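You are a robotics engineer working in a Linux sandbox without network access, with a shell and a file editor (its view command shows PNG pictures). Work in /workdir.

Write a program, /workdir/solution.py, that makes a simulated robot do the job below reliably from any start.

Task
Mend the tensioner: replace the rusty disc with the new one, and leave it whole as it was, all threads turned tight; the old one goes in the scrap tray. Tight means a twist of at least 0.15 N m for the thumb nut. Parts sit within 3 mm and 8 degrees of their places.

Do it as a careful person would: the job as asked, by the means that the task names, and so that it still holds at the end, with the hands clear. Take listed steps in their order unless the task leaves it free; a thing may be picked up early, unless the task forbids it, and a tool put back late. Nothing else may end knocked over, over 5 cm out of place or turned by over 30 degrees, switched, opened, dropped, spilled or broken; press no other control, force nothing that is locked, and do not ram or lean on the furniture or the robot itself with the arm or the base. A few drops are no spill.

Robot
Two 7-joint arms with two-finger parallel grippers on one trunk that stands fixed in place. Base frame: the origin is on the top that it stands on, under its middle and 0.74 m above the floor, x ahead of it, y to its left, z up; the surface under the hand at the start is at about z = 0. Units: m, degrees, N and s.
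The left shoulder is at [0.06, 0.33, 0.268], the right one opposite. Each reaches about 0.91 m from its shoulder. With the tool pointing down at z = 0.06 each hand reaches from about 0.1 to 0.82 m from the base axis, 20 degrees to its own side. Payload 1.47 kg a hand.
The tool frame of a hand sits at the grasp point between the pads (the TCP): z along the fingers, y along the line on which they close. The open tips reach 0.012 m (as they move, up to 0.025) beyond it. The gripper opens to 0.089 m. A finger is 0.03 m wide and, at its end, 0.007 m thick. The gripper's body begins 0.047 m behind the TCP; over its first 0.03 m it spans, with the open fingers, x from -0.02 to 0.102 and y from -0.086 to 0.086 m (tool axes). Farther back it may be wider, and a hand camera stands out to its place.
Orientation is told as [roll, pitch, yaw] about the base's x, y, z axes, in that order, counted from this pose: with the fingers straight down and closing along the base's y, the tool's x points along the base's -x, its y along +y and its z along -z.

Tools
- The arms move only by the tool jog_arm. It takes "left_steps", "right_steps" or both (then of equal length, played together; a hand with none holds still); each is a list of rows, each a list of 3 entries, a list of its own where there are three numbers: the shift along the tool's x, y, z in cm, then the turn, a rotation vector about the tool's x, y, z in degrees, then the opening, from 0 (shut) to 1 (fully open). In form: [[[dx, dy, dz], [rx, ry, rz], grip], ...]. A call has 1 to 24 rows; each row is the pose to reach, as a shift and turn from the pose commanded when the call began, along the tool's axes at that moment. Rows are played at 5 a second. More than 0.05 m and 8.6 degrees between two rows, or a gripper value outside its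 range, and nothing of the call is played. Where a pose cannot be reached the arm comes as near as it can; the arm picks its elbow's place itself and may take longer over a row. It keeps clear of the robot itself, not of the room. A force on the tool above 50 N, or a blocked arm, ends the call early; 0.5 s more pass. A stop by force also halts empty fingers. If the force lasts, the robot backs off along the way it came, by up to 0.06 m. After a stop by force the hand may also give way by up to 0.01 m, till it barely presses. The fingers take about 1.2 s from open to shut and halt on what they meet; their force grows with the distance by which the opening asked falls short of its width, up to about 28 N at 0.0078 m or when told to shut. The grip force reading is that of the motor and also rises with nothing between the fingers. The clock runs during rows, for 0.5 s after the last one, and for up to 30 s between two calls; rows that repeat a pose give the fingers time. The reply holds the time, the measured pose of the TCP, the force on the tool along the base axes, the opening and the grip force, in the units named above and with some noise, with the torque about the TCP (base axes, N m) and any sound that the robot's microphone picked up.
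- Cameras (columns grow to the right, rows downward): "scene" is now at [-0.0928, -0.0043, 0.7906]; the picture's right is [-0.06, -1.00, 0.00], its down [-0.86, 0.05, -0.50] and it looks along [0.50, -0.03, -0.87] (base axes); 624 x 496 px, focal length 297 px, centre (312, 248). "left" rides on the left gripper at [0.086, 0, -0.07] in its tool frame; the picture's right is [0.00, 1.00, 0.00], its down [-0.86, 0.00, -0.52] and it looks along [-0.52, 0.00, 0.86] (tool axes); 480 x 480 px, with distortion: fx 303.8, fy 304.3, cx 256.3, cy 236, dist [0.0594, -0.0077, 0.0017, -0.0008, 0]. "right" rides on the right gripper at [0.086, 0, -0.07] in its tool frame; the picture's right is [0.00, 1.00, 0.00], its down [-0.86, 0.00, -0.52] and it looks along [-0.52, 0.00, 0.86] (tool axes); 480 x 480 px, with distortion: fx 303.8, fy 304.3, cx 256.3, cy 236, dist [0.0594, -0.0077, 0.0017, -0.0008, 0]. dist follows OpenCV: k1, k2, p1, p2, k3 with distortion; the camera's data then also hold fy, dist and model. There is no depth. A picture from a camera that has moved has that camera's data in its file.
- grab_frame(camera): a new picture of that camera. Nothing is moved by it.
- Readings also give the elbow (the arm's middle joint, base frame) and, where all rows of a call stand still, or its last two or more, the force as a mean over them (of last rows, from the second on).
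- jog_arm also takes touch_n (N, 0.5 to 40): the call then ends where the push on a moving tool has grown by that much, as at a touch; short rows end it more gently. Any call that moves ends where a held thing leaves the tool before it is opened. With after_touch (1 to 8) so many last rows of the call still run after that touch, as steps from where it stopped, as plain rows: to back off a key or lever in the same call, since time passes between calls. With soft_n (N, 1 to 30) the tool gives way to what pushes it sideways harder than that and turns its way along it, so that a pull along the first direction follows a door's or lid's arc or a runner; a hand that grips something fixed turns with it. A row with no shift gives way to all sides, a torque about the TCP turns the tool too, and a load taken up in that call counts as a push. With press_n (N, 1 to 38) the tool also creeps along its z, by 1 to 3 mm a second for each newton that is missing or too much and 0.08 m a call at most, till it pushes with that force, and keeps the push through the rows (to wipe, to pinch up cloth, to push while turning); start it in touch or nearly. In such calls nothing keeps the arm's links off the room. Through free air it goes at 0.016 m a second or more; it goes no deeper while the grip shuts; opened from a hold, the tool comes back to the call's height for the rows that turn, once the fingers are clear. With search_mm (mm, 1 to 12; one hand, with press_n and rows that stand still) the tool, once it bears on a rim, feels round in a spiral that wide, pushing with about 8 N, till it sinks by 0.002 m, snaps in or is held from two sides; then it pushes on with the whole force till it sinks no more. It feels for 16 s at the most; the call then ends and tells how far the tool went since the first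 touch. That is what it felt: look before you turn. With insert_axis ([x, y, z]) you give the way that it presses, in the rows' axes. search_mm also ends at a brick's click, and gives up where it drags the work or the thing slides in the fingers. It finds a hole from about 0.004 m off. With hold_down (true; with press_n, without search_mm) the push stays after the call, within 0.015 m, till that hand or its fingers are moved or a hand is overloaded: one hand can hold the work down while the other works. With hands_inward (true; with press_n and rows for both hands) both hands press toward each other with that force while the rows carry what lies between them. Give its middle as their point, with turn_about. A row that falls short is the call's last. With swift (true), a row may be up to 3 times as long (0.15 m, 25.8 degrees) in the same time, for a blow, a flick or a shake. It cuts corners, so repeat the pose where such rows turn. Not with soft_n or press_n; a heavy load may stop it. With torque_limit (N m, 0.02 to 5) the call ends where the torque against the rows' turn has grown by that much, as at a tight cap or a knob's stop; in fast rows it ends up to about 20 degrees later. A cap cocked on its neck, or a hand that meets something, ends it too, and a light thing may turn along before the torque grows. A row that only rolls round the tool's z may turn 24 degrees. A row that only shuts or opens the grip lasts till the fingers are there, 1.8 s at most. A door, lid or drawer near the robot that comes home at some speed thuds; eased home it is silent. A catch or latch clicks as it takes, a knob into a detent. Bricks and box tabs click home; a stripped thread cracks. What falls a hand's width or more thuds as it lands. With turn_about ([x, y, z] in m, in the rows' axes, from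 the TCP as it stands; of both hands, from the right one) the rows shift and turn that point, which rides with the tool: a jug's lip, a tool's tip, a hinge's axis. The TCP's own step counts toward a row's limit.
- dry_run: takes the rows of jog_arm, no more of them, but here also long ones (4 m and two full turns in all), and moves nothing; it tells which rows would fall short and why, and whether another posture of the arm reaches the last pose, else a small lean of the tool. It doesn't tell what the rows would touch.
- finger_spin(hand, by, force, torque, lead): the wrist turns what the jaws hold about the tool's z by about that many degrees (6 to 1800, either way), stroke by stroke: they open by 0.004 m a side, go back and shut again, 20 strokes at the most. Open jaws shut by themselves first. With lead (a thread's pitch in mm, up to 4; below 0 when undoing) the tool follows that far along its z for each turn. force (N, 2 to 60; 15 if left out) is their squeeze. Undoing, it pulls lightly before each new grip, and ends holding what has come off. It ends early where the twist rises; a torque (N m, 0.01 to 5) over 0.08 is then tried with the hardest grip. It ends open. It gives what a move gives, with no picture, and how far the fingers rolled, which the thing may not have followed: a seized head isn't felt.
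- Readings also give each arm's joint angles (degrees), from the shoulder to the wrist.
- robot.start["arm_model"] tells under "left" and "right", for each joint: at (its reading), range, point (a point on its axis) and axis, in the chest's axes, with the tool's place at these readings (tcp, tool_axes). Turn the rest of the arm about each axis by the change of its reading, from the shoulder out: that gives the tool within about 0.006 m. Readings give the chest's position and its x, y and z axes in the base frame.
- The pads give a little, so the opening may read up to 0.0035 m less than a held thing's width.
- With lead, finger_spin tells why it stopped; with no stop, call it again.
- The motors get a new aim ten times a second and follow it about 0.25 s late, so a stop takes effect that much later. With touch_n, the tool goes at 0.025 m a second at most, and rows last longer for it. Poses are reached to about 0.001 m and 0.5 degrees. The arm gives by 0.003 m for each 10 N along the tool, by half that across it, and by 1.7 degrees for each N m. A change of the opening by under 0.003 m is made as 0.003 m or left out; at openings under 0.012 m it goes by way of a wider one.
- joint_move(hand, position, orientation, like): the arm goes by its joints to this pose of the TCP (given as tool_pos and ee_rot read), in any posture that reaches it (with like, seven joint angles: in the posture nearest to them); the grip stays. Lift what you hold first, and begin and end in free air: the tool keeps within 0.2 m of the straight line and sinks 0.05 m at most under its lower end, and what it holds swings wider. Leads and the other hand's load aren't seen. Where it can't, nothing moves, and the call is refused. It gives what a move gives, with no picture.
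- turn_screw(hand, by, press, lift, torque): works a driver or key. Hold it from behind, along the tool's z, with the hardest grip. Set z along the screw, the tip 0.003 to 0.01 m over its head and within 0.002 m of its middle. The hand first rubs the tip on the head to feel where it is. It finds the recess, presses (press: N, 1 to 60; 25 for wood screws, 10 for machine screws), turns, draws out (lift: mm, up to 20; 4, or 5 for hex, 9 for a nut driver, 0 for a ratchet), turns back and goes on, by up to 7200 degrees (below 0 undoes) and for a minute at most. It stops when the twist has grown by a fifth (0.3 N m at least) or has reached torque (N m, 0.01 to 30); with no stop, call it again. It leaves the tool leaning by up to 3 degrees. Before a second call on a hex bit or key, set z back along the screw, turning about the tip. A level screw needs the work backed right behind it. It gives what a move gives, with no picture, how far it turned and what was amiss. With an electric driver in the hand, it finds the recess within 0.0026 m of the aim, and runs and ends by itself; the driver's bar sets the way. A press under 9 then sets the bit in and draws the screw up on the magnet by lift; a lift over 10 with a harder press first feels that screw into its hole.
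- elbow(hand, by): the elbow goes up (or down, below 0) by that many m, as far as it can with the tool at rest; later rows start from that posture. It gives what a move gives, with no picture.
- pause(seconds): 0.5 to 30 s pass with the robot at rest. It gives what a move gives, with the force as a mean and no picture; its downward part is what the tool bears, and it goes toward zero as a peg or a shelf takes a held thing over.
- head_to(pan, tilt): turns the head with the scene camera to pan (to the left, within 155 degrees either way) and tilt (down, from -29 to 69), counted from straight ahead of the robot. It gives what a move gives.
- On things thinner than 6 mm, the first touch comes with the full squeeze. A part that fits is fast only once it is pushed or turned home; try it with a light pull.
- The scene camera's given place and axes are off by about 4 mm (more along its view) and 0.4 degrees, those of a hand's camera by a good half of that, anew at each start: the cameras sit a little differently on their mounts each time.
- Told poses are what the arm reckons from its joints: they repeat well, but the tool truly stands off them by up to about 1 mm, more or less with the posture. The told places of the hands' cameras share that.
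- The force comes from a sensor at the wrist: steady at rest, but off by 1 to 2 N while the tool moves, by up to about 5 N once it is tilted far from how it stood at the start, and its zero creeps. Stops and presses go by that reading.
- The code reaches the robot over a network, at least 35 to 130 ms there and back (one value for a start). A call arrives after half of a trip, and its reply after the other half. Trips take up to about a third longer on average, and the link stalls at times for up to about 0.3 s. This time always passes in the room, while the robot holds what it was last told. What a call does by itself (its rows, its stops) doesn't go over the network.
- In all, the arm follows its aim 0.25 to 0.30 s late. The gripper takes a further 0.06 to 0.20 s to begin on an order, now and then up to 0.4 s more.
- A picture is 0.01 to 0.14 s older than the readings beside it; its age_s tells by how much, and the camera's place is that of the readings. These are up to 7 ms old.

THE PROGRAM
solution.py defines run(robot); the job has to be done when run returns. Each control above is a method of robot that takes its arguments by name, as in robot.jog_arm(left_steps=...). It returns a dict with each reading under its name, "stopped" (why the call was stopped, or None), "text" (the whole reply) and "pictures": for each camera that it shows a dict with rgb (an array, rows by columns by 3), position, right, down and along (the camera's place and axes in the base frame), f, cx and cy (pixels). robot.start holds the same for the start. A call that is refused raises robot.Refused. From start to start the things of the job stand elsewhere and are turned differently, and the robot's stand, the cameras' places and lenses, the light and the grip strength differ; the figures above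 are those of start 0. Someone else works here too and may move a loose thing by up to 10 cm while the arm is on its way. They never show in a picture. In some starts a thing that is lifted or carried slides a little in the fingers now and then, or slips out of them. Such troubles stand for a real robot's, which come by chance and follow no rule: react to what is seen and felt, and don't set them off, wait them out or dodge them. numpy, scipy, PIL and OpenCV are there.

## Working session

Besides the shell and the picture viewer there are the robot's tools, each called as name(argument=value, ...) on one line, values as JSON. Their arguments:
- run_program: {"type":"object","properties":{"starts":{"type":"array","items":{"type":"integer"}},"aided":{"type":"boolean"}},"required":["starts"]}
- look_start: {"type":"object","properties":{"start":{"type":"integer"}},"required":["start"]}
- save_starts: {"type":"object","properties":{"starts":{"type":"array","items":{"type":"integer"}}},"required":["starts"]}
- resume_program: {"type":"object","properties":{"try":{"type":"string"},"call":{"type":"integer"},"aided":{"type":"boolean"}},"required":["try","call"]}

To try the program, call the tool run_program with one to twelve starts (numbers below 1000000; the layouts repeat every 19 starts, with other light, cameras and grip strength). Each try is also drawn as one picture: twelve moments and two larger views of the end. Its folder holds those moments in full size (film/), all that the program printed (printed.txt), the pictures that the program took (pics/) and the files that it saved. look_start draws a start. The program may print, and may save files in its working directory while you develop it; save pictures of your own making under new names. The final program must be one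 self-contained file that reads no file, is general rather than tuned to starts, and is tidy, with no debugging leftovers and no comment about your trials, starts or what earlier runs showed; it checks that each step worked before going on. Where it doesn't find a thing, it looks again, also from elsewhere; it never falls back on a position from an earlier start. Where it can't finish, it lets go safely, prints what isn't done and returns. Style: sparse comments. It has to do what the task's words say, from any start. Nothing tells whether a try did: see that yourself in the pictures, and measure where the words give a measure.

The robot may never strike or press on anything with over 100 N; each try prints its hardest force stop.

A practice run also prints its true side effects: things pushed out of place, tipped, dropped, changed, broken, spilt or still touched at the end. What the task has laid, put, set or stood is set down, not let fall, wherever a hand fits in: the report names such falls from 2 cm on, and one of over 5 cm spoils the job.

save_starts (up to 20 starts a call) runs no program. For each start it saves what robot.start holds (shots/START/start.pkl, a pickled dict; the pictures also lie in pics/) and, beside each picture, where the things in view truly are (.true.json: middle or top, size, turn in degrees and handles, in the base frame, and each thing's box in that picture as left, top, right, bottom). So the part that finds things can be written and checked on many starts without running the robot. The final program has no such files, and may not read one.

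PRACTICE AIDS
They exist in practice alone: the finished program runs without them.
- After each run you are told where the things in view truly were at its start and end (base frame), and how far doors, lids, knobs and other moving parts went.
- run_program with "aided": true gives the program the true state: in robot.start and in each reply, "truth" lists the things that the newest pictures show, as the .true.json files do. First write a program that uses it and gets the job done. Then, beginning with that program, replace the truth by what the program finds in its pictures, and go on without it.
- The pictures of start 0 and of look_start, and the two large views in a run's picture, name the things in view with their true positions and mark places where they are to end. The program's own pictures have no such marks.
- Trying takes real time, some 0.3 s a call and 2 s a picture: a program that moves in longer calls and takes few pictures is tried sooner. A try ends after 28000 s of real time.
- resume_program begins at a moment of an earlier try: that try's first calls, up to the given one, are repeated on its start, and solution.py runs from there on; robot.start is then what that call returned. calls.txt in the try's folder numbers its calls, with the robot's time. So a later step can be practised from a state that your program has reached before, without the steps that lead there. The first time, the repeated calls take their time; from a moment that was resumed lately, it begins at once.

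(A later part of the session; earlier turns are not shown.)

```bash
cd /workdir && cut -c1-230 runs/009_start8/trace.txt | head -330
```

```text
  1   1.9 swing<prepare [ 362.8 -330.   425.6] [0.0, -0.1, -40.2] F [0.0, 0.1, -0.2] T 0.0 g 0.0887 q3 0 q7 -140 
  2   3.2 swing<prepare [338.6  18.3 300.5] [0.4, -0.2, 0.1] F [0.0, -0.2, 0.1] T -0.01 g 0.0887 q3 1 q7 -131 
  3 PIC look_from<survey 
      = locate (thumb nut) ([314.9  78.6  87. ], 0.8502)
      = locate (thumb nut) ([ 492.9 -122.6   87. ], 0.2141)
      = locate (thumb nut) ([491.3 -73.9  87. ], 0.166)
  4   6.2 travel<look_from<survey [229.9  49.8 299.9] [0.0, -0.2, 0.1] F [0.2, 0.0, 0.0] T 0.0 g 0.0887 q3 6 q7 -124  e[-0.1 -0.2 -0.1]
  5 PIC look_from<survey 
      = locate (thumb nut) ([315.5  77.6  87. ], 0.5706)
      = locate (thumb nut) ([494.7 -75.2  87. ], 0.1791)
      = locate (thumb nut) ([301.1  21.6  87. ], 0.03704)
  6   9.4 travel<calibrate<prepare [315.   78.5 189.8] [0.2, -0.2, 19.9] F [0.0, -0.1, 0.1] T 0.01 g 0.0887 q3 2 q7 -115  e[ 0.1 -0.1 -0.2]
  7 PIC calibrate<prepare 
      = locate (thumb nut) ([314.4  77.   87. ], 0.7292)
  8  11.8 roll<turn_to<calibrate [315.1  78.4 190. ] [0.0, -0.2, -164.2] F [-0.2, -0.2, 0.0] T 0.0 g 0.0887 q3 26 q7 50  e[ 0.2 -0.2  0. ]
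  9 PIC calibrate<prepare 
      = locate (thumb nut) ([315.3  75.5  87. ], 0.7744)
 10  13.3 roll<turn_to<calibrate [315.2  78.5 189.8] [0.0, -0.3, -114.4] F [0.1, -0.1, -0.3] T 0.0 g 0.0887 q3 34 q7 97  e[ 0.3 -0.1 -0.2]
 11  14.8 travel<calibrate<prepare [315.1  78.9 124.7] [0.1, -0.1, -114.6] F [0.0, -0.2, -0.1] T 0.01 g 0.0887 q3 38 q7 99  e[ 0.2  0.3 -0.3]
 12 PIC calibrate<prepare 
      = locate (thumb nut) ([315.2  75.4  87. ], 0.7106)
 13  16.7 roll<turn_to<calibrate [314.8  78.7 125. ] [-0.1, 0.0, 135.3] F [0.1, -0.1, 0.0] T -0.01 g 0.0887 q3 23 q7 -5  e[-0.1  0.1  0. ]
 14 PIC calibrate<prepare 
      = locate (thumb nut) ([314.   75.7  87. ], 0.7076)
 15  18.5 roll<turn_to<calibrate [314.6  78.7 125. ] [-0.1, 0.0, 19.7] F [0.0, -0.2, 0.0] T 0.0 g 0.0887 q3 9 q7 -118  e[-0.3  0.1  0. ]
 16 PIC calibrate<prepare 
      = locate (thumb nut) ([315.3  77.3  87. ], 0.6844)
 17  20.4 fingers<take_off [314.7  78.6 125. ] [-0.1, 0.0, 19.9] F [0.0, -0.3, -0.2] T 0.0 g 0.0384 q3 9 q7 -117  e[-0.2  0.   0. ]
 18  21.4 travel<over_post<take_off [315.   76.7 134.9] [-0.1, 0.0, 19.9] F [0.1, 0.0, 0.1] T -0.01 g 0.0384 q3 9 q7 -117  e[ 0.1  0.4 -0.1]
 19 PIC over_post<take_off 
      = find_post () ([315.4  76.8], 0.9368)
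      = height_on_post (thumb nut) 0.0874
 20  22.7 roll<turn_to<unscrew [314.9  76.6 134.9] [-0.1, 0.0, -5.0] F [-0.2, -0.1, 0.0] T -0.02 g 0.0384 q3 6 q7 -141  e[ 0.   0.3 -0.1]
 21  24.3 feel<close_on<unscrew [314.7  76.4 113.9] [-0.1, 0.0, -4.9] F [0.1, -0.1, 0.0] T 0.01 g 0.0384 q3 6 q7 -141  e[-0.4 -0.1 -0.2]
 22  25.7 fingers<grip<close_on [314.7  76.5 114. ] [-0.1, 0.0, -4.9] F [0.0, 0.3, 0.6] T -0.03 g 0.0236 q3 6 q7 -141  e[-0.4 -0.  -0.1]
 23  28.8 roll<unscrew<take_off [314.7  76.5 114.5] [0.0, -0.1, -94.7] F [0.0, -0.5, 0.2] T 0.02 g 0.0236 q3 36 q7 121  e[-0.4 -0.  -0.4]
 24  30.1 fingers<unscrew<take_off [314.7  76.5 114.4] [0.0, -0.1, -94.7] F [0.0, -0.1, 0.0] T 0.01 g 0.0325 q3 36 q7 121  e[-0.4 -0.  -0.5]
 25  33.1 roll<turn_to<unscrew [315.   76.3 114.3] [-0.2, 0.0, -4.9] F [-0.2, 0.0, -0.2] T -0.01 g 0.0325 q3 5 q7 -141  e[-0.1 -0.2 -0.6]
 26  34.6 fingers<grip<unscrew [315.   76.4 114.3] [-0.2, 0.0, -4.8] F [0.1, 1.2, 0.1] T -0.01 g 0.0236 q3 5 q7 -141  e[-0.1 -0.1 -0.6]
 27  37.6 roll<unscrew<take_off [314.7  76.7 115. ] [0.2, -0.1, -94.7] F [-0.6, -0.1, 0.0] T 0.02 g 0.0229 q3 36 q7 121  e[-0.4  0.2 -0.6]
 28  38.8 fingers<unscrew<take_off [314.9  76.7 115.1] [0.2, -0.1, -94.7] F [0.0, -0.2, 0.1] T 0.0 g 0.0319 q3 36 q7 121  e[-0.2  0.2 -0.5]
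 29  41.9 roll<turn_to<unscrew [315.   76.6 115.1] [-0.1, -0.1, -4.9] F [0.0, -0.2, 0.2] T 0.0 g 0.0319 q3 5 q7 -141  e[-0.1  0.1 -0.5]
 30  43.3 fingers<grip<unscrew [315.1  76.5 115. ] [-0.1, -0.1, -4.8] F [0.3, -0.9, 0.0] T -0.02 g 0.0229 q3 5 q7 -141  e[-0.  -0.  -0.6]
 31  46.4 roll<unscrew<take_off [314.7  76.4 116.1] [0.1, -0.1, -94.9] F [0.1, -0.8, 0.3] T -0.03 g 0.0229 q3 36 q7 121  e[-0.4 -0.1 -0.3]
 32  47.6 fingers<unscrew<take_off [315.6  76.9 116.3] [0.1, -0.2, -94.9] F [0.0, -0.2, 0.0] T -0.01 g 0.0319 q3 36 q7 121  e[ 0.5  0.4 -0.1]
 33  50.6 roll<turn_to<unscrew [314.8  76.7 115.8] [-0.1, -0.1, -4.9] F [0.1, -0.3, 0.2] T 0.0 g 0.0319 q3 5 q7 -141  e[-0.3  0.2 -0.6]
 34  51.9 fingers<grip<unscrew [315.   76.4 117. ] [-0.1, -0.1, -4.8] F [0.0, 0.4, 0.4] T -0.01 g 0.0223 q3 5 q7 -141  e[-0.1 -0.1  0.6]
 35  55.0 roll<unscrew<take_off [314.8  76.3 117.7] [0.1, -0.2, -94.7] F [-0.3, 0.4, 0.2] T -0.03 g 0.0223 q3 35 q7 121  e[-0.3 -0.2  0.6]
 36  56.2 fingers<unscrew<take_off [314.8  76.3 117.6] [0.1, -0.2, -94.7] F [0.1, 0.0, -0.1] T -0.01 g 0.0319 q3 35 q7 121  e[-0.3 -0.2  0.5]
 37  59.2 roll<turn_to<unscrew [314.7  76.6 117.1] [-0.1, -0.2, -4.9] F [0.0, 0.0, 0.1] T 0.0 g 0.0319 q3 4 q7 -141  e[-0.4  0.1 -0. ]
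 38  60.7 fingers<grip<unscrew [315.4  76.6 116.9] [-0.1, -0.1, -4.8] F [-0.1, 0.0, 0.0] T -0.01 g 0.0223 q3 4 q7 -141  e[ 0.3  0.1 -0.2]
 39  63.9 roll<unscrew<take_off [314.8  75.9 117.6] [0.0, -0.2, -94.7] F [-1.2, -2.8, 0.2] T -0.02 g 0.0223 q3 35 q7 121  e[-0.3 -0.6 -0.3]
 40  65.2 fingers<unscrew<take_off [315.2  76.8 117.8] [0.0, -0.2, -94.7] F [-0.1, 0.0, 0.0] T 0.0 g 0.0316 q3 35 q7 121  e[ 0.1  0.3 -0.1]
 41  68.4 roll<turn_to<unscrew [315.4  76.4 117.9] [-0.2, -0.1, -5.0] F [0.1, -0.2, 0.1] T 0.0 g 0.0319 q3 4 q7 -141  e[ 0.3 -0.1  0. ]
 42  69.6 fingers<grip<unscrew [315.4  76.5 118. ] [-0.1, -0.1, -4.9] F [0.4, 0.5, 0.4] T -0.01 g 0.0223 q3 4 q7 -141  e[ 0.3 -0.   0.1]
 43  72.7 roll<unscrew<take_off [314.7  75.7 118.8] [-0.1, 0.0, -94.7] F [-3.3, -1.7, 0.1] T -0.03 g 0.0223 q3 35 q7 121  e[-0.4 -0.8  0.2]
 44  73.9 fingers<unscrew<take_off [315.3  76.7 118.8] [-0.1, 0.0, -94.7] F [-0.1, -0.1, 0.2] T 0.0 g 0.0316 q3 35 q7 121  e[0.2 0.2 0.2]
 45  77.0 roll<turn_to<unscrew [315.   77.1 118.6] [0.0, -0.1, -5.0] F [0.1, 0.0, 0.0] T 0.0 g 0.0319 q3 4 q7 -141  e[-0.1  0.6 -0. ]
 46  78.2 fingers<grip<unscrew [314.9  76.7 118.7] [0.0, -0.1, -4.9] F [0.1, -0.6, 0.4] T -0.02 g 0.0223 q3 4 q7 -141  e[-0.2  0.2  0.1]
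 47  81.3 roll<unscrew<take_off [314.6  76.4 119.5] [0.0, -0.2, -94.8] F [0.1, -0.1, 0.3] T 0.0 g 0.0223 q3 35 q7 120  e[-0.5 -0.1  0.1]
 48  82.5 feel<unscrew<take_off [314.6  76.4 119.5] [0.0, -0.2, -94.9] F [-0.1, -0.2, 0.0] T 0.02 g 0.0223 q3 35 q7 120 stopped in row 3 (left hand): touch
 49  83.5 unscrew<take_off [314.7  76.4 119.5] [-0.1, -0.2, -95.0] F [-3.0, 0.4, 1.2] T 0.01 g 0.0223 q3 35 q7 120  e[-0.4 -0.1  0.1]
 50  84.5 fingers<unscrew<take_off [315.8  76.2 119.4] [-0.1, -0.2, -95.0] F [0.0, -0.2, 0.1] T 0.0 g 0.0316 q3 35 q7 120  e[ 0.7 -0.3  0. ]
 51  87.6 roll<turn_to<unscrew [315.6  77.1 119.3] [-0.2, -0.1, -5.0] F [-0.1, -0.2, 0.0] T -0.01 g 0.0319 q3 4 q7 -141  e[ 0.5  0.6 -0.1]
 52  88.8 fingers<grip<unscrew [315.7  76.8 119.1] [-0.2, -0.1, -4.9] F [-0.2, -0.4, 0.2] T -0.03 g 0.0223 q3 4 q7 -141  e[ 0.6  0.3 -0.3]
 53  92.1 roll<unscrew<take_off [315.   76.1 120.1] [-0.2, 0.0, -94.7] F [-1.2, -2.6, 0.0] T -0.01 g 0.0223 q3 35 q7 121  e[-0.1 -0.4 -0. ]
 54  93.4 feel<unscrew<take_off [316.   76.7 124.3] [-0.2, 0.2, -94.7] F [0.1, -0.2, -0.5] T -0.01 g 0.0223 q3 35 q7 121  e[0.9 0.2 0.2]
 55  94.4 unscrew<take_off [315.5  77.  135.9] [-0.2, 0.2, -94.8] F [-0.1, -0.1, -0.4] T -0.01 g 0.0223 q3 34 q7 120  e[0.4 0.5 0.9]
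 56  97.3 roll<turn_to<unscrew [315.6  77.  135.4] [0.0, -0.1, 20.1] F [-0.2, 0.4, -0.3] T -0.01 g 0.0223 q3 4 q7 -116  e[0.5 0.5 0.4]
      = free_spot (thumb nut) [228. 120.   0.]
 57 100.4 travel<park [228.5 120.   77.3] [-0.1, 0.0, 20.1] F [0.1, 0.1, -0.4] T 0.0 g 0.0223 q3 7 q7 -112  e[0.9 0.1 0.3]
 58 PIC park thumb nut [228 120  56] y-2 t0
 59 102.0 set_down<park [228.  120.   39.3] [-0.1, 0.0, 20.1] F [0.0, 0.0, -0.3] T 0.0 g 0.0223 q3 7 q7 -111  e[0.4 0.1 0.3]
 60 104.3 feel<set_down<park [228.2 120.   27.3] [-0.1, 0.0, 20.1] F [0.3, 0.2, 0.4] T -0.01 g 0.0223 q3 8 q7 -111 stopped in row 8 (left hand): touch
 61 105.5 fingers<set_down<park [228.1 120.   27.2] [-0.1, 0.0, 20.1] F [-0.1, -0.2, 0.0] T 0.0 g 0.0357 q3 8 q7 -111  e[-0.1  0.  -0.1]
 62 106.8 set_down<park [228.  120.   60.3] [0.4, 0.1, 20.1] F [0.1, -0.2, 0.0] T -0.01 g 0.0357 q3 7 q7 -111  e[-0.2  0.   0.3]
 63 PIC set_down<park thumb nut [227 120   6] y-2 t0
      = locate (thumb nut) ([227.7 119.6   0. ], 0.7537)
 64 108.2 fingers<take_off [228.2 119.9  60.2] [0.4, 0.1, 20.1] F [0.1, -0.3, -0.1] T 0.0 g 0.0487 q3 7 q7 -111  e[ 0.  -0.1  0.2]
 65 110.7 travel<over_post<take_off [315.3  76.5 134.3] [0.4, 0.1, 20.1] F [0.0, 0.0, -0.1] T 0.01 g 0.0487 q3 3 q7 -115  e[ 0.2 -0.  -0.7]
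 66 PIC over_post<take_off 
      = find_post () ([315.1  76.7], 0.9643)
      = height_on_post (number ring) 0.0788
 67 112.9 feel<close_on<take_off [315.   76.4 103. ] [0.4, 0.1, 20.1] F [-0.2, 0.1, 0.0] T 0.01 g 0.0487 q3 3 q7 -115  e[-0.1 -0.2 -0.5]
 68 114.9 fingers<grip<close_on [315.   76.3 103.1] [0.4, 0.1, 20.1] F [-0.3, 0.0, 0.3] T 0.0 g 0.0353 q3 3 q7 -115  e[-0.1 -0.3 -0.4]
 69 116.1 feel<take_off [315.2  76.4 109.3] [0.3, 0.1, 20.1] F [0.0, -0.2, -0.1] T -0.01 g 0.0353 q3 3 q7 -115  e[ 0.1 -0.2 -0.2]
 70 117.4 take_off [315.   76.6 128.7] [0.4, 0.1, 20.1] F [-0.1, 0.0, -0.2] T -0.01 g 0.0353 q3 3 q7 -115  e[ 0.1  0.1 -0.4]
      = free_spot (number ring) [220.  24.   0.]
 71 120.7 travel<park [220.2  23.9  74.6] [0.4, 0.1, 20.1] F [0.2, -0.1, -0.1] T 0.0 g 0.0353 q3 14 q7 -99  e[ 0.4 -0.  -0.5]
 72 PIC park number ring [220  24  54] y-125 t0
 73 122.2 set_down<park [219.3  24.9  36.4] [0.4, 0.1, 20.0] F [-0.2, -0.3, 0.1] T 0.0 g 0.0353 q3 14 q7 -97  e[-0.5  1.  -0.7]
 74 124.5 feel<set_down<park [219.9  23.7  25.2] [0.4, 0.1, 20.1] F [-0.1, -0.1, 0.6] T 0.0 g 0.0353 q3 14 q7 -96 stopped in row 9 (left hand): touch
 75 125.8 fingers<set_down<park [219.8  23.8  25.2] [0.4, 0.1, 20.0] F [-0.1, -0.3, 0.1] T 0.01 g 0.0471 q3 14 q7 -96  e[-0.1  0.1  0. ]
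 76 127.0 set_down<park [219.1  24.1  60.1] [-0.3, -0.2, 20.0] F [-0.1, -0.2, 0.0] T -0.01 g 0.0471 q3 14 q7 -99  e[-0.8  0.4  0.1]
 77 PIC set_down<park number ring [220  24   5] y-125 t0
      = locate (number ring) ([219.4  23.9   0. ], 0.7699)
 78 128.2 fingers<take_off [218.9  24.3  59.9] [-0.3, -0.2, 20.0] F [-0.1, 0.0, 0.0] T 0.0 g 0.0391 q3 14 q7 -99  e[-1.   0.6 -0.1]
 79 130.7 travel<over_post<take_off [314.7  77.6 135.1] [-0.3, -0.1, 20.1] F [0.0, -0.2, 0.2] T -0.01 g 0.0391 q3 3 q7 -116  e[-0.4  1.   0.1]
 80 PIC over_post<take_off 
      = find_post () ([315.2  76.6], 0.9425)
      = height_on_post (spring cup) 0.0542
 81 133.7 feel<close_on<take_off [315.   76.7  81.3] [-0.3, -0.2, 20.0] F [-0.1, 0.2, 0.4] T 0.01 g 0.0391 q3 3 q7 -115  e[-0.1  0.1  0.1]
 82 135.1 fingers<grip<close_on [314.9  76.9  81.1] [-0.3, -0.2, 20.0] F [-0.3, 0.0, 0.3] T 0.0 g 0.0248 q3 3 q7 -115  e[-0.2  0.3 -0.1]
 83 136.4 feel<take_off [314.6  77.3  87. ] [-0.3, -0.2, 20.0] F [-0.2, 0.0, -0.1] T -0.01 g 0.0248 q3 3 q7 -115  e[-0.5  0.7 -0.2]
 84 137.8 take_off [314.6  77.2 130.4] [-0.3, -0.2, 20.1] F [-0.3, -0.3, -0.3] T 0.0 g 0.0248 q3 3 q7 -116  e[-0.5  0.6  0.3]
      = free_spot (spring cup) [186.  78.   0.]
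 85 141.1 travel<park [185.8  78.4  76.2] [-0.3, -0.1, 20.0] F [-0.1, -0.1, 0.1] T 0.01 g 0.0248 q3 14 q7 -102  e[-0.2  0.4  0.1]
 86 PIC park spring cup [186  78  54] y-125 t0; tension spring [186  78  63] y-125 t0
 87 142.7 set_down<park [186.1  78.8  38. ] [-0.3, -0.2, 20.0] F [-0.2, -0.2, -0.1] T 0.0 g 0.0248 q3 15 q7 -101  e[ 0.1  0.8 -0.1]
 88 144.9 feel<set_down<park [185.9  78.6  26. ] [-0.2, -0.2, 20.0] F [-0.4, -0.3, 0.2] T 0.0 g 0.0248 q3 15 q7 -100 stopped in row 8 (left hand): touch
 89 146.2 fingers<set_down<park [185.9  78.7  25.9] [-0.2, -0.1, 20.0] F [-0.4, -0.3, -0.2] T 0.0 g 0.0369 q3 15 q7 -100  e[ 0.   0.1 -0.1]
 90 147.5 set_down<park [185.8  78.8  60.4] [-0.3, -0.2, 20.0] F [-0.3, -0.2, 0.0] T -0.01 g 0.0369 q3 14 q7 -102  e[-0.1  0.2  0.4]
 91 PIC set_down<park spring cup [186  78   5] y-125 t0; tension spring [186  78  13] y-125 t0
      = locate (spring cup) ([185.8  77.9   0. ], 0.8482)
 92 148.9 fingers<take_off [185.9  78.7  60.3] [0.2, -0.4, 20.0] F [-0.1, -0.4, 0.1] T -0.01 g 0.0459 q3 15 q7 -101  e[0.  0.1 0.3]
 93 151.3 travel<over_post<take_off [315.5  76.5 135.4] [0.2, 0.0, 20.0] F [-0.5, -0.2, 0.1] T 0.0 g 0.0459 q3 2 q7 -115  e[ 0.4 -0.1  0.4]
 94 PIC over_post<take_off 
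      = find_post () ([315.3  76.9], 0.968)
      = height_on_post (rusty disc) 0.0504
 95 154.7 feel<close_on<take_off [315.   76.7  75.1] [0.2, 0.0, 20.0] F [-0.3, -0.5, 0.4] T 0.01 g 0.0459 q3 3 q7 -115  e[-0.2 -0.   0.6]
 96 156.7 fingers<grip<close_on [315.2  76.5  75.2] [0.2, 0.0, 20.0] F [-0.3, -0.4, 0.5] T 0.0 g 0.0316 q3 3 q7 -115  e[-0.  -0.2  0.7]
 97 158.0 feel<take_off [314.9  76.8  80. ] [0.2, 0.0, 20.0] F [-0.3, -0.1, -0.2] T 0.0 g 0.0316 q3 3 q7 -115  e[-0.3  0.1 -0.5]
 98 159.6 take_off [315.1  76.3 129.8] [0.2, 0.0, 20.0] F [-0.2, -0.2, -0.2] T 0.0 g 0.0316 q3 3 q7 -115  e[-0.  -0.4  0.6]
 99 163.7 travel<scrap [197.3 -82.6 134.9] [0.2, 0.0, 20.0] F [-0.1, -0.1, 0.1] T -0.01 g 0.0313 q3 18 q7 -88  e[-0.7 -0.6 -0.1]
100 PIC scrap rusty disc [197 -83 112] y-119 t0
101 166.1 travel<scrap [197.9 -84.5  63.9] [0.2, 0.0, -0.2] F [0.1, -0.2, 0.1] T 0.01 g 0.0313 q3 19 q7 -104  e[-0.1 -0.5 -0.3]
102 167.4 set_down<scrap [196.8 -83.9  40.7] [0.2, 0.0, -0.2] F [-0.2, -0.3, 0.1] T 0.01 g 0.0313 q3 18 q7 -102  e[-1.1  0.1 -0.5]
103 169.7 feel<set_down<scrap [197.8 -84.7  29.3] [0.2, 0.0, -0.2] F [-0.2, -0.1, 0.4] T 0.01 g 0.0313 q3 17 q7 -101 stopped in row 8 (left hand): touch
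104 170.7 fingers<set_down<scrap [197.8 -84.7  29.3] [0.2, 0.0, -0.2] F [-0.1, -0.3, -0.1] T 0.0 g 0.0443 q3 17 q7 -101  e[0. 0. 0.]
105 172.0 set_down<scrap [197.2 -84.2  63.4] [-0.3, 0.1, -0.1] F [-0.1, -0.2, -0.1] T 0.01 g 0.0443 q3 20 q7 -104  e[-0.6  0.5 -0.6]
106 PIC set_down<scrap rusty disc [197 -85   7] y-138 t0
      = locate (rusty disc) ([197.6 -85.    4. ], 0.8824)
107 173.0 fingers<pick_up [197.5 -83.3  64. ] [-0.2, 0.1, -0.2] F [-0.2, -0.1, 0.2] T 0.0 g 0.0443 q3 20 q7 -104  e[-0.3  1.4  0. ]
108 175.7 travel<pick_up [330.3 -48.8  56.9] [0.0, 0.0, 20.0] F [-0.2, 0.0, 0.0] T 0.01 g 0.0443 q3 13 q7 -101  e[ 0.3  1.2 -1.1]
109 PIC pick_up 
      = locate (new disc) ([332.1 -51.4  16. ], 0.8359)
110 176.9 pick_up [331.9 -50.3  57.3] [0.0, 0.0, 20.0] F [-0.2, -0.2, 0.1] T -0.01 g 0.0443 q3 13 q7 -101  e[-0.2  1.1 -0.7]
111 178.6 feel<close_on<pick_up [331.5 -50.2  35.7] [0.0, 0.0, 20.0] F [-0.1, -0.3, 0.2] T 0.0 g 0.0443 q3 12 q7 -100  e[-0.6  1.2 -0.8]
112 179.8 fingers<grip<close_on [331.6 -50.2  35.9] [0.0, 0.0, 20.0] F [-0.2, -0.1, 0.3] T 0.01 g 0.0316 q3 12 q7 -100  e[-0.5  1.2 -0.6]
113 PIC pick_up 
      = locate (new disc) ([331.7 -50.7  16. ], 0.8987)
      = in_hand () ([ 0.1 -0.5 19.9], 0.8987)
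114 181.4 pick_up [332.3 -50.9  56.6] [0.0, 0.0, 20.0] F [-0.2, 0.1, -0.2] T -0.01 g 0.0316 q3 13 q7 -101  e[0.2 0.5 0.1]
115 185.1 travel<put_on [314.6  77.9 134.5] [0.0, 0.0, 20.0] F [-0.3, 0.1, -0.2] T 0.01 g 0.0316 q3 10 q7 -117  e[-0.6  1.2 -0.5]
< truncated lines 145-159 >
...0.0484
124 198.9 fingers<pick_up [315.7  77.1 135.4] [-0.1, 0.3, 20.0] F [0.3, 0.0, -0.2] T 0.0 g 0.0384 q3 10 q7 -118  e[0.4 0.5 0.4]
125 201.6 travel<pick_up [185.9  77.8  58.6] [-0.1, 0.3, 20.0] F [0.1, 0.0, -0.2] T 0.0 g 0.0384 q3 21 q7 -105  e[ 0.1 -0.1  0.6]
126 PIC pick_up 
      = locate (spring cup) ([185.8  77.9   0. ], 0.8557)
127 202.8 pick_up [186.1  77.8  58.7] [-0.1, 0.3, 20.0] F [0.1, 0.0, -0.1] T 0.0 g 0.0384 q3 21 q7 -105  e[ 0.3 -0.1  0.7]
128 204.9 feel<close_on<pick_up [185.9  78.2  26.7] [-0.1, 0.3, 20.1] F [0.1, 0.0, -0.1] T 0.0 g 0.0384 q3 22 q7 -103  e[0.1 0.3 0.5]
129 206.4 fingers<grip<close_on [185.8  78.3  26.7] [-0.1, 0.3, 20.1] F [0.1, 0.2, -0.1] T 0.01 g 0.0248 q3 22 q7 -103  e[0.  0.4 0.5]
130 PIC pick_up 
      = locate (spring cup) ([185.6  77.8  -0. ], 0.6082)
      = in_hand () ([ 0.2 -0.4 26.7], 0.6082)
131 208.0 pick_up [185.8  78.1  46.4] [-0.1, 0.3, 20.1] F [0.1, 0.1, -0.4] T 0.0 g 0.0248 q3 21 q7 -105  e[0.  0.2 0.2]
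132 211.6 travel<put_on [316.   76.7 135.6] [0.0, 0.0, 20.0] F [0.0, 0.0, -0.5] T 0.0 g 0.0248 q3 10 q7 -117  e[ 0.7 -0.   0.6]
133 PIC over_post<put_on spring cup [316  77 114] y-125 t0; tension spring [316  77 122] y-125 t0
      = find_post () ([315.2  77.1], 0.9758)
      = locate (spring cup) ([316.   76.7 108.9], 0.6506)
      = in_hand () ([-0.  -0.  26.7], 0.6506)
134 212.9 put_on [315.6  77.  128.1] [0.0, 0.0, 20.0] F [0.3, 0.1, -0.4] T 0.01 g 0.0248 q3 10 q7 -117  e[0.4 0.1 0.4]
135 214.7 put_on [315.3  76.7 120.9] [0.1, 0.0, 20.0] F [-0.5, 0.1, -0.4] T 0.0 g 0.0248 q3 10 q7 -117 stopped in row 6 (left hand): touch
      = foot_height () 0.0942
136 224.2 press<put_on [314.3  75.7  81.5] [0.3, -0.2, 20.2] F [0.2, 0.3, 0.4] T -0.01 g 0.0248 q3 11 q7 -115 the left tool went since the first touch: [-0.0011, -0.001, 0.0] | stopped in row 4 (left hand): it sank and bears again
      = foot_height () 0.0548
137 225.4 fingers<put_on [314.2  75.8  81.3] [0.3, -0.2, 20.2] F [0.1, 0.1, -0.2] T -0.01 g 0.0369 q3 11 q7 -115  e[-0.1  0.1 -0.2]
138 226.7 put_on [314.2  75.8 134.9] [0.0, -0.4, 20.2] F [0.2, 0.2, -0.3] T -0.01 g 0.0369 q3 10 q7 -116  e[-0.1  0.1 -0.1]
139 227.8 travel<over_post<put_on [315.2  76.8 134.7] [0.0, -0.3, 20.2] F [0.1, 0.0, -0.4] T -0.01 g 0.0369 q3 10 q7 -117  e[-0.1 -0.1 -0.3]
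140 PIC over_post<put_on spring cup [314  76  60] y-124 t0; tension spring [314  76  68] y-124 t0
      = find_post () ([315.4  76.8], 0.9412)
      = height_on_post (spring cup) 0.0534
      = spring_in_cup () True
141 229.2 fingers<pick_up [315.2  76.8 134.6] [0.0, -0.3, 20.2] F [0.0, 0.0, -0.4] T -0.01 g 0.0487 q3 10 q7 -117  e[-0.1 -0.1 -0.4]
142 231.6 travel<pick_up [219.5  24.1  57.8] [0.1, -0.2, 20.1] F [0.1, 0.3, 0.2] T 0.0 g 0.0487 q3 22 q7 -99  e[ 0.1  0.2 -0.2]
143 PIC pick_up 
      = locate (number ring) ([219.6  23.8   0. ], 0.8059)
144 232.8 pick_up [219.5  24.   57.7] [0.0, -0.2, 20.1] F [-0.3, 0.0, -0.1] T 0.0 g 0.0487 q3 22 q7 -99  e[-0.1  0.2 -0.3]
145 234.9 feel<close_on<pick_up [219.7  23.8  25.3] [0.0, -0.2, 20.1] F [0.1, 0.0, 0.0] T 0.0 g 0.0487 q3 21 q7 -94  e[ 0.1  0.  -0.2]
146 236.3 fingers<grip<close_on [219.6  23.9  25.2] [0.0, -0.2, 20.1] F [-0.2, -0.1, 0.1] T 0.0 g 0.0353 q3 21 q7 -95  e[ 0.   0.1 -0.3]
147 PIC pick_up 
      = locate (number ring) ([219.4  23.7   0. ], 0.7795)
      = in_hand () ([ 0.3 -0.1 25.2], 0.7795)
148 237.9 pick_up [219.5  23.4  45.9] [0.0, -0.2, 20.1] F [-0.2, 0.0, -0.3] T -0.01 g 0.0353 q3 22 q7 -98  e[-0.1 -0.4  0.4]
149 241.4 travel<put_on [315.9  77.7 135. ] [0.0, -0.2, 20.1] F [-0.1, -0.1, -0.2] T 0.0 g 0.0353 q3 11 q7 -117  e[0.6 0.8 0. ]
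150 PIC over_post<put_on number ring [316  78 114] y-125 t0
      = find_post () ([315.5  76.9], 0.9467)
      = locate (number ring) ([315.9  77.2 109.8], 0.9026)
      = in_hand () ([ 0.3 -0.5 25.2], 0.9026)
151 242.6 put_on [315.9  77.4 125.8] [0.0, -0.2, 20.1] F [0.0, -0.1, -0.2] T 0.0 g 0.0353 q3 11 q7 -117  e[ 0.4 -0.  -0.4]
152 244.4 put_on [315.4  77.1 119.7] [0.1, -0.1, 20.1] F [-0.9, -0.4, -0.4] T 0.0 g 0.0353 q3 11 q7 -117 stopped in row 6 (left hand): touch
      = foot_height () 0.0945
153 248.1 press<put_on [315.2  76.9 103.3] [0.1, -0.2, 20.2] F [-0.2, 0.6, 0.4] T 0.0 g 0.0353 q3 11 q7 -116 the left tool went since the first touch: [-0.0007, 0.0001, -0.0168] | stopped in row 4 (left hand): it sank and bears ag
      = foot_height () 0.0781
154 249.4 fingers<put_on [315.2  76.9 103.2] [0.1, -0.2, 20.2] F [0.1, 0.3, -0.3] T 0.01 g 0.0471 q3 11 q7 -116  e[ 0.   0.  -0.1]
155 250.6 put_on [314.7  77.2 134.8] [-0.1, -0.3, 20.1] F [-0.1, 0.2, -0.4] T -0.01 g 0.0471 q3 11 q7 -117  e[-0.5  0.3 -0.2]
156 PIC over_post<put_on number ring [315  77  83] y-125 t0
      = find_post () ([315.3  76.4], 0.9436)
      = height_on_post (number ring) 0.0788
157 252.2 fingers<pick_up [314.7  77.3 134.8] [-0.1, -0.3, 20.1] F [0.1, 0.2, -0.5] T -0.01 g 0.0381 q3 11 q7 -117  e[-0.5  0.4 -0.2]
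158 254.7 travel<pick_up [227.2 119.4  57.4] [-0.1, -0.1, 20.1] F [0.1, -0.1, -0.5] T 0.01 g 0.0381 q3 14 q7 -114  e[-0.5 -0.2 -0.6]
159 PIC pick_up 
      = locate (thumb nut) ([227.6 119.7   0. ], 0.7708)
160 255.8 pick_up [227.4 119.2  57.6] [-0.1, -0.1, 20.1] F [0.0, 0.0, -0.5] T 0.0 g 0.0381 q3 14 q7 -114  e[-0.2 -0.5 -0.4]
161 257.9 feel<close_on<pick_up [227.8 119.7  26.4] [-0.1, -0.1, 20.1] F [0.1, 0.3, -0.2] T 0.0 g 0.0381 q3 15 q7 -113  e[ 0.2  0.  -0.7]
162 259.4 fingers<grip<close_on [227.8 119.7  26.4] [-0.1, -0.1, 20.1] F [0.3, 0.3, -0.1] T 0.0 g 0.0223 q3 15 q7 -113  e[ 0.2  0.  -0.7]
163 PIC pick_up 
      = locate (thumb nut) ([227.8 119.1   0. ], 0.8665)
      = in_hand () ([ 0.3 -0.5 26.4], 0.8665)
164 261.0 pick_up [227.5 119.8  46.6] [-0.1, -0.1, 20.1] F [0.2, 0.1, -0.7] T -0.01 g 0.0223 q3 14 q7 -114  e[-0.1  0.1 -0.5]
165 264.2 travel<put_on [315.7  76.9 134.9] [-0.1, -0.1, 20.1] F [0.0, 0.4, -0.8] T -0.01 g 0.0223 q3 10 q7 -117  e[ 0.3  0.3 -0.1]
166 PIC over_post<put_on thumb nut [315  77 114] y-2 t0
      = find_post () ([315.6  76.4], 0.9393)
      = locate (thumb nut) ([315.8  76.2 108.5], 0.7027)
      = in_hand () ([ 0.2 -0.6 26.4], 0.7027)
167 267.2 roll<turn_to<put_on [315.4  77.  135.2] [0.2, -0.1, -95.1] F [0.2, -0.1, -0.9] T -0.01 g 0.0223 q3 44 q7 116  e[0.  0.4 0.2]
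168 268.3 put_on [315.8  76.7 127. ] [0.2, -0.1, -95.1] F [-0.1, 0.0, -0.7] T 0.01 g 0.0223 q3 45 q7 116  e[-0.3  0.5 -0.4]
169 270.1 put_on [315.4  76.5 121.2] [0.2, -0.1, -95.1] F [-0.4, 0.0, -0.1] T 0.01 g 0.0223 q3 45 q7 117 stopped in row 6 (left hand): touch
      = foot_height () 0.0948
170 285.8 press<put_on [313.4  77.8 118.9] [-0.1, 0.3, -95.3] F [-1.3, 1.5, 0.1] T 0.0 g 0.0223 q3 45 q7 117 the left tool went since the first touch: [-0.0012, 0.0014, -0.0002] | stopped in row 4 (left hand): it sank and bears ag
      = foot_height () 0.0925
171 290.5 screw_on<put_on [313.2  78.  118.6] [-0.1, 0.3, 126.4] F [0.6, 3.2, 0.7] T 0.01 g 0.0223 q3 25 q7 -14  e[-0.2  0.7  0.3]
172 295.2 screw_on<put_on [314.3  77.7 118.4] [0.1, 0.6, -5.5] F [-5.4, 1.5, 2.1] T 0.01 g 0.0223 q3 9 q7 -143  e[-1.6  0.6  0.7]
173 296.6 feel<screw_on<put_on [314.   77.9 118.2] [0.1, 0.7, -5.7] F [-3.6, 1.5, 1.2] T 0.02 g 0.0223 q3 9 q7 -143 stopped in row 3 (left hand): touch
174 298.2 fingers<screw_on<put_on [313.9  77.9 118.2] [0.1, 0.6, -5.6] F [0.1, 0.2, -0.4] T -0.01 g 0.0316 q3 9 q7 -143  e[-0.1  0.   0. ]
175 301.3 roll<turn_to<screw_on [316.2  77.5 118.2] [-0.6, 0.0, -94.6] F [0.0, -0.2, -0.1] T -0.01 g 0.0316 q3 39 q7 119  e[ 2.2 -0.4  0. ]
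176 302.4 screw_on<put_on [317.5  75.6 118.2] [0.1, 0.0, -94.7] F [0.1, 0.1, -0.2] T -0.01 g 0.0316 q3 40 q7 120  e[ 2.  -0.9  0.5]
177 303.6 fingers<grip<screw_on [314.   75.8 117.4] [-0.4, 0.1, -94.9] F [-7.6, -0.2, 2.1] T -0.01 g 0.0223 q3 40 q7 119  e[-1.5 -0.7 -0.3]
178 310.2 roll<screw_on<put_on [317.   75.5 116.8] [0.0, 0.0, -4.9] F [-2.9, 0.4, 0.9] T 0.01 g 0.0223 q3 8 q7 -141  e[ 1.5 -1.  -0.2]
179 311.5 fingers<screw_on<put_on [317.8  75.3 116.7] [-0.1, 0.0, -4.5] F [0.0, -0.1, -0.5] T -0.01 g 0.0316 q3 8 q7 -141  e[ 2.3 -1.2 -0.3]
180 314.6 roll<turn_to<screw_on [318.2  75.5 117.1] [0.2, 0.1, -94.5] F [0.1, 0.1, -0.2] T -0.02 g 0.0316 q3 41 q7 120  e[ 2.7 -1.   0.1]
181 315.6 screw_on<put_on [318.2  75.6 117. ] [0.1, 0.1, -94.7] F [0.0, 0.1, -0.3] T -0.01 g 0.0316 q3 41 q7 120  e[ 2.7 -0.9  0. ]
182 317.0 fingers<grip<screw_on [315.   75.8 116.6] [-0.3, 0.2, -94.9] F [-7.1, 0.2, 2.0] T -0.02 g 0.0223 q3 41 q7 120  e[-0.5 -0.7 -0.4]
183 323.5 roll<screw_on<put_on [314.8  76.  115.6] [-0.1, 0.0, -4.6] F [-6.0, 0.4, 0.9] T 0.01 g 0.0223 q3 8 q7 -141  e[-0.7 -0.5 -0.6]
184 324.9 fingers<screw_on<put_on [314.6  76.2 115.4] [-0.1, 0.0, -4.6] F [0.3, -0.1, -0.5] T -0.01 g 0.0316 q3 8 q7 -141  e[-0.9 -0.3 -0.8]
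185 328.0 roll<turn_to<screw_on [318.1  75.6 116.3] [0.2, 0.2, -94.5] F [0.2, -0.1, -0.6] T -0.03 g 0.0316 q3 38 q7 121  e[ 2.6 -0.9  0.1]
186 329.0 screw_on<put_on [318.   75.6 116.2] [0.2, 0.2, -94.8] F [0.1, 0.0, -0.5] T -0.01 g 0.0316 q3 38 q7 121  e[ 2.5 -0.9 -0. ]
187 330.5 fingers<grip<screw_on [315.1  76.  115.7] [-0.3, 0.3, -95.0] F [-6.7, 0.8, 1.3] T 0.01 g 0.0223 q3 38 q7 120  e[-0.4 -0.5 -0.5]
188 336.3 roll<screw_on<put_on [315.2  75.9 115. ] [0.0, 0.1, -4.7] F [-7.8, 1.0, 3.8] T 0.02 g 0.0223 q3 7 q7 -141  e[-0.3 -0.6 -0.5]
189 338.0 fingers<screw_on<put_on [314.9  76.1 114.9] [-0.1, 0.1, -4.7] F [0.0, 0.1, -0.5] T 0.0 g 0.0316 q3 7 q7 -141  e[-0.6 -0.4 -0.6]
190 341.0 roll<turn_to<screw_on [317.7  76.  115.3] [0.2, 0.0, -94.5] F [0.2, 0.2, -0.7] T 0.0 g 0.0316 q3 37 q7 121  e[ 2.2 -0.5 -0.2]
191 342.1 screw_on<put_on [318.   76.1 115.4] [0.1, 0.0, -94.7] F [0.1, -0.2, -0.6] T -0.01 g 0.0316 q3 37 q7 121  e[ 2.5 -0.4 -0.1]
192 343.3 fingers<grip<screw_on [315.2  76.3 114.8] [-0.3, 0.1, -94.8] F [-6.7, 0.7, 1.7] T -0.01 g 0.0223 q3 37 q7 121  e[-0.3 -0.2 -0.7]
193 349.4 roll<screw_on<put_on [314.9  76.1 114. ] [-0.1, 0.0, -4.8] F [-6.6, 0.2, 0.6] T 0.02 g 0.0223 q3 7 q7 -141  e[-0.6 -0.4 -0.7]
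194 351.5 fingers<screw_on<put_on [314.7  76.3 113.8] [-0.2, 0.0, -4.8] F [0.2, -0.1, -0.5] T 0.0 g 0.0316 q3 7 q7 -141  e[-0.8 -0.2 -0.9]
195 354.5 roll<turn_to<screw_on [317.6  75.9 114.5] [0.4, 0.1, -94.7] F [0.2, -0.2, -0.6] T -0.02 g 0.0316 q3 36 q7 121  e[ 2.1 -0.6 -0.2]
196 355.6 screw_on<put_on [317.7  75.8 114.7] [0.3, 0.0, -94.9] F [0.2, 0.0, -0.8] T -0.01 g 0.0316 q3 36 q7 121  e[ 2.2 -0.7 -0. ]
197 357.0 fingers<grip<screw_on [315.   76.  114.1] [-0.1, 0.2, -95.1] F [-5.8, 0.3, 1.0] T -0.01 g 0.0223 q3 36 q7 121  e[-0.5 -0.5 -0.6]
198 363.9 roll<screw_on<put_on [315.1  76.  113.7] [0.1, 0.0, -4.5] F [-6.7, 1.1, 3.0] T 0.02 g 0.0223 q3 6 q7 -141  e[-0.4 -0.5 -0.3]
199 365.5 fingers<screw_on<put_on [315.1  76.  113.6] [0.1, 0.0, -4.6] F [0.2, -0.3, -0.4] T -0.01 g 0.0316 q3 6 q7 -141  e[-0.4 -0.5 -0.4]
200 368.6 roll<turn_to<screw_on [317.7  76.2 113.7] [0.0, 0.1, -94.8] F [0.3, -0.3, -0.8] T -0.01 g 0.0316 q3 35 q7 121  e[ 2.2 -0.3 -0.3]
201 369.6 screw_on<put_on [317.8  76.3 113.7] [0.0, 0.1, -95.0] F [0.1, -0.3, -0.7] T -0.01 g 0.0316 q3 35 q7 121  e[ 2.3 -0.2 -0.3]
202 371.1 fingers<grip<screw_on [315.3  76.2 113.2] [-0.3, 0.2, -94.7] F [-6.0, 0.5, 1.7] T -0.01 g 0.0223 q3 35 q7 122  e[-0.2 -0.3 -0.8]
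203 377.5 roll<screw_on<put_on [315.2  76.2 112.6] [-0.1, 0.1, -4.9] F [-7.4, 0.7, 2.3] T 0.02 g 0.0223 q3 6 q7 -141  e[-0.3 -0.3 -0.6]
204 379.0 fingers<screw_on<put_on [315.   76.3 112.5] [-0.2, 0.0, -4.9] F [0.1, 0.0, -0.7] T 0.0 g 0.0316 q3 6 q7 -141  e[-0.5 -0.2 -0.7]
205 382.1 roll<turn_to<screw_on [317.5  75.7 113. ] [0.3, 0.1, -94.4] F [0.3, 0.0, -0.8] T -0.01 g 0.0316 q3 35 q7 122  e[ 2.  -0.8 -0.2]
206 383.1 screw_on<put_on [317.7  75.8 113.1] [0.3, 0.1, -94.6] F [0.4, -0.1, -0.7] T 0.0 g 0.0316 q3 35 q7 122  e[ 2.2 -0.7 -0.5]
207 384.6 fingers<grip<screw_on [315.2  75.8 112.9] [0.0, 0.2, -94.8] F [-5.1, 0.4, 1.2] T -0.01 g 0.0223 q3 35 q7 122  e[-0.3 -0.7 -0.7]
208 389.5 roll<screw_on<put_on [315.4  76.3 112. ] [0.0, 0.1, 50.6] F [-0.5, -0.4, -0.8] T -0.04 g 0.0223 q3 11 q7 -87 stopped in row 20 (left hand): the torque grew by the amount asked
209 390.4 roll<twist<screw_on [315.4  76.3 112. ] [0.0, 0.1, 46.7] F [0.1, -0.3, -0.7] T 0.04 g 0.0223 q3 11 q7 -90  e[0. 0. 0.]
210 391.2 roll<twist<screw_on [315.4  76.3 112. ] [0.0, 0.1, 42.7] F [0.4, -0.1, -0.6] T 0.04 g 0.0223 q3 10 q7 -94  e[0. 0. 0.]
211 392.1 roll<twist<screw_on [315.4  76.3 112. ] [0.0, 0.0, 38.6] F [0.4, 0.0, -0.6] T 0.09 g 0.0223 q3 10 q7 -98  e[0. 0. 0.]
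212 392.9 roll<twist<screw_on [315.4  76.3 112. ] [0.0, 0.0, 34.8] F [0.2, -0.2, -0.8] T 0.05 g 0.0223 q3 10 q7 -102  e[0. 0. 0.]
213 393.8 roll<twist<screw_on [315.4  76.3 112. ] [0.0, 0.0, 30.9] F [-0.2, -0.7, -0.6] T 0.1 g 0.0223 q3 9 q7 -106  e[0. 0. 0.]
214 394.6 roll<twist<screw_on [315.4  76.2 112. ] [0.1, 0.0, 26.6] F [0.1, -0.2, -0.6] T 0.03 g 0.0223 q3 9 q7 -110  e[ 0.  -0.1  0. ]
      = twist () 0.1
215 395.9 fingers<screw_on<put_on [315.4  76.3 111.9] [0.1, 0.0, 26.5] F [0.2, -0.2, -0.7] T 0.0 g 0.0316 q3 9 q7 -110  e[ 0.   0.  -0.1]
216 398.6 roll<turn_to<screw_on [315.2  76.4 111.6] [0.0, -0.2, -95.3] F [0.4, -0.2, -0.8] T -0.01 g 0.0316 q3 35 q7 121  e[-0.2  0.1 -0.4]
217 399.6 screw_on<put_on [315.4  76.5 113.8] [0.0, -0.2, -95.6] F [0.3, -0.1, -0.7] T -0.02 g 0.0316 q3 35 q7 120  e[-0.1 -0.   0.2]
218 401.1 fingers<grip<screw_on [315.3  76.5 113.7] [0.0, -0.2, -95.6] F [0.2, -0.3, -0.7] T -0.03 g 0.0239 q3 35 q7 120  e[-0.2 -0.   0.1]
219 402.8 roll<screw_on<put_on [315.5  76.4 113.6] [0.0, -0.2, -127.3] F [0.0, 0.1, -0.5] T -0.12 g 0.0229 q3 31 q7 90 stopped in row 4 (left hand): the torque grew by the amount asked
220 403.8 roll<twist<screw_on [315.5  76.4 113.6] [0.0, -0.2, -130.8] F [0.5, 0.0, -0.6] T 0.11 g 0.0229 q3 30 q7 86  e[0. 0. 0.]
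221 404.7 roll<twist<screw_on [315.5  76.4 113.6] [0.0, -0.2, -134.3] F [0.8, -0.3, -0.7] T 0.19 g 0.0223 q3 30 q7 83  e[0. 0. 0.]
222 405.5 roll<twist<screw_on [315.6  76.5 113.6] [0.0, -0.2, -138.4] F [0.3, -0.4, -0.5] T 0.18 g 0.0223 q3 29 q7 79  e[0.1 0.1 0. ]
223 406.4 roll<twist<screw_on [315.7  76.5 113.6] [0.0, -0.2, -142.3] F [0.3, 0.1, -0.5] T 0.29 g 0.0223 q3 29 q7 75  e[0.2 0.1 0. ]
      = twist () 0.31
224 407.6 fingers<screw_on<put_on [315.7  76.5 113.5] [0.0, -0.2, -142.8] F [0.1, -0.2, -0.7] T -0.01 g 0.04 q3 29 q7 75  e[ 0.2  0.1 -0.1]
225 408.7 screw_on<put_on [315.2  76.2 135.8] [0.1, -0.2, -142.8] F [0.4, 0.0, -0.7] T -0.01 g 0.04 q3 28 q7 74  e[-0.3 -0.2  0.8]
226 411.1 roll<turn_to<screw_on [315.5  76.1 135.3] [-0.1, 0.2, 20.1] F [0.6, -0.3, -0.7] T 0.0 g 0.04 q3 4 q7 -116  e[ 0.  -0.3  0.3]
227 PIC over_post<screw_on thumb nut [315  76  93] y-119 t0
      = find_post () ([315.9  76.4], 0.9451)
      = height_on_post (thumb nut) 0.0874
228 413.7 travel [339.9  20.7 300.3] [-0.1, -0.1, 0.3] F [0.7, 0.2, -0.9] T -0.02 g 0.04 q3 4 q7 -132  e[-0.1  0.7  0.3]
mount [-0.82895282 -0.21987022  2.96100404  1.77096077 -0.09104219 -0.17195957] wall 0.4160000000000004
```

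```bash
cd /workdir && ls runs/009_start8 runs/009_start8/pics | head -30; sed -n '170,176p;208,209p' runs/009_start8/calls.txt | cut -c1-700; grep -h "commanded pose" runs/00[234]_start0/*.txt | cut -c1-400 | sort | uniq -c | sort -rn | head
```

```text
runs/009_start8:
calls.txt
film
film.png
log.pkl
pics
printed.txt
solution.py
trace.txt

runs/009_start8/pics:
000_left.json
000_left.png
000_right.json
000_right.png
000_scene.json
000_scene.png
003_left.json
003_left.png
006_left.json
006_left.png
008_left.json
008_left.png
011_left.json
011_left.png
014_left.json
014_left.png
016_left.json
016_left.png
019_left.json
170 285.8 s jog_arm
171 290.5 s jog_arm
172 295.2 s jog_arm
173 296.6 s jog_arm
174 298.2 s jog_arm
175 301.3 s jog_arm
176 302.4 s jog_arm
208 389.5 s jog_arm
209 390.4 s jog_arm
      3 stopped in row 4 (left hand): it sank and bears again, or is held from two sides; the commanded pose is now the measured one
      1 stopped (right hand): the arm was blocked (forearm on something outside); the commanded pose is now the measured one
      1 go right [ 0.25 -0.35  0.3 ] (0, 0, 0) -> [0.3166, -0.2263, 0.3235] [-0.1, -0.1, 0.3] stopped in row 6 (right hand): the arm was blocked (forearm on something outside); the commanded pose is now the measured one F [0.1, -0.1, 0.1] gap 0.0888 0.0 [50.9, -43.1, -19.3, 135.1, -13.2, 86.5, -142.9] t 2.7
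      1 go left [0.4355 0.1571 0.0414] (0, 0, 20) -> [0.4359, 0.1569, 0.0424] [0.2, 0.4, 19.7] stopped in row 2 (left hand): the force on the tool changed by as much as was asked; the commanded pose now lies on the row's line, as far along as the tool got F [-0.4, 0.1, 0.3] gap 0.0225 27.6 [23.6, 9.7, 1.0, 140.3, 0.0, 30.4, -135.6] t 204.4
      1 go left [0.433  0.157  0.0414] (0, 0, 20) -> [0.4323, 0.1565, 0.0515] [-0.2, 0.3, 19.9] stopped in row 4 (left hand): the force on the tool changed by as much as was asked; the commanded pose now lies on the row's line, as far along as the tool got F [0.2, 0.3, 0.6] gap 0.0225 27.4 [24.1, 7.7, 0.8, 141.1, 0.4, 31.3, -135.6] t 197.2
      1 go left [0.383  0.157  0.0383] (0, 0, 20) -> [0.3837, 0.1565, 0.0386] [0.3, 0.1, 20.1] stopped in row 9 (left hand): the force on the tool changed by as much as was asked; the commanded pose now lies on the row's line, as far along as the tool got F [0.0, 0.3, 0.5] gap 0.0353 27.9 [24.9, 3.4, 3.3, 150.0, -0.8, 26.8, -131.1] t 218.7
      1 go left [0.333  0.157  0.0413] (0, 0, 20) -> [0.333, 0.1565, 0.0513] [-0.2, 0.0, 20.0] stopped in row 4 (left hand): the force on the tool changed by as much as was asked; the commanded pose now lies on the row's line, as far along as the tool got F [-0.3, 0.2, 0.7] gap 0.0248 27.5 [27.2, -6.5, 5.4, 158.8, 1.6, 27.6, -128.8] t 231.5
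      1 go left [0.3302 0.1579 0.0413] (0, 0, 20) -> [0.3303, 0.1577, 0.0426] [0.2, -0.1, 20.0] stopped in row 2 (left hand): the force on the tool changed by as much as was asked; the commanded pose now lies on the row's line, as far along as the tool got F [-0.4, 0.3, 0.6] gap 0.0248 27.9 [27.2, -5.1, 5.6, 159.4, 0.8, 25.8, -127.9] t 238.0
      1 go left [0.3217 0.0376 0.0803] (0, 0, 20) -> [0.3218, 0.0375, 0.0813] [-0.3, 0.3, 20.1] stopped in row 2 (left hand): the force on the tool changed by as much as was asked; the commanded pose now lies on the row's line, as far along as the tool got F [-0.2, -0.3, 0.7] gap 0.0248 28.0 [18.7, 0.1, 29.3, 144.2, 0.5, 35.5, -112.3] t 303.2
      1 go left [0.32   0.036  0.1164] (0, 0, 20) -> [0.32, 0.0358, 0.1216] [-0.2, 0.1, 20.0] stopped in row 4 (left hand): the force on the tool changed by as much as was asked; the commanded pose now lies on the row's line, as far along as the tool got F [-0.1, -0.2, 0.1] gap 0.0225 28.0 [21.4, -6.0, 27.0, 142.1, 4.2, 43.2, -114.8] t 330.4
```

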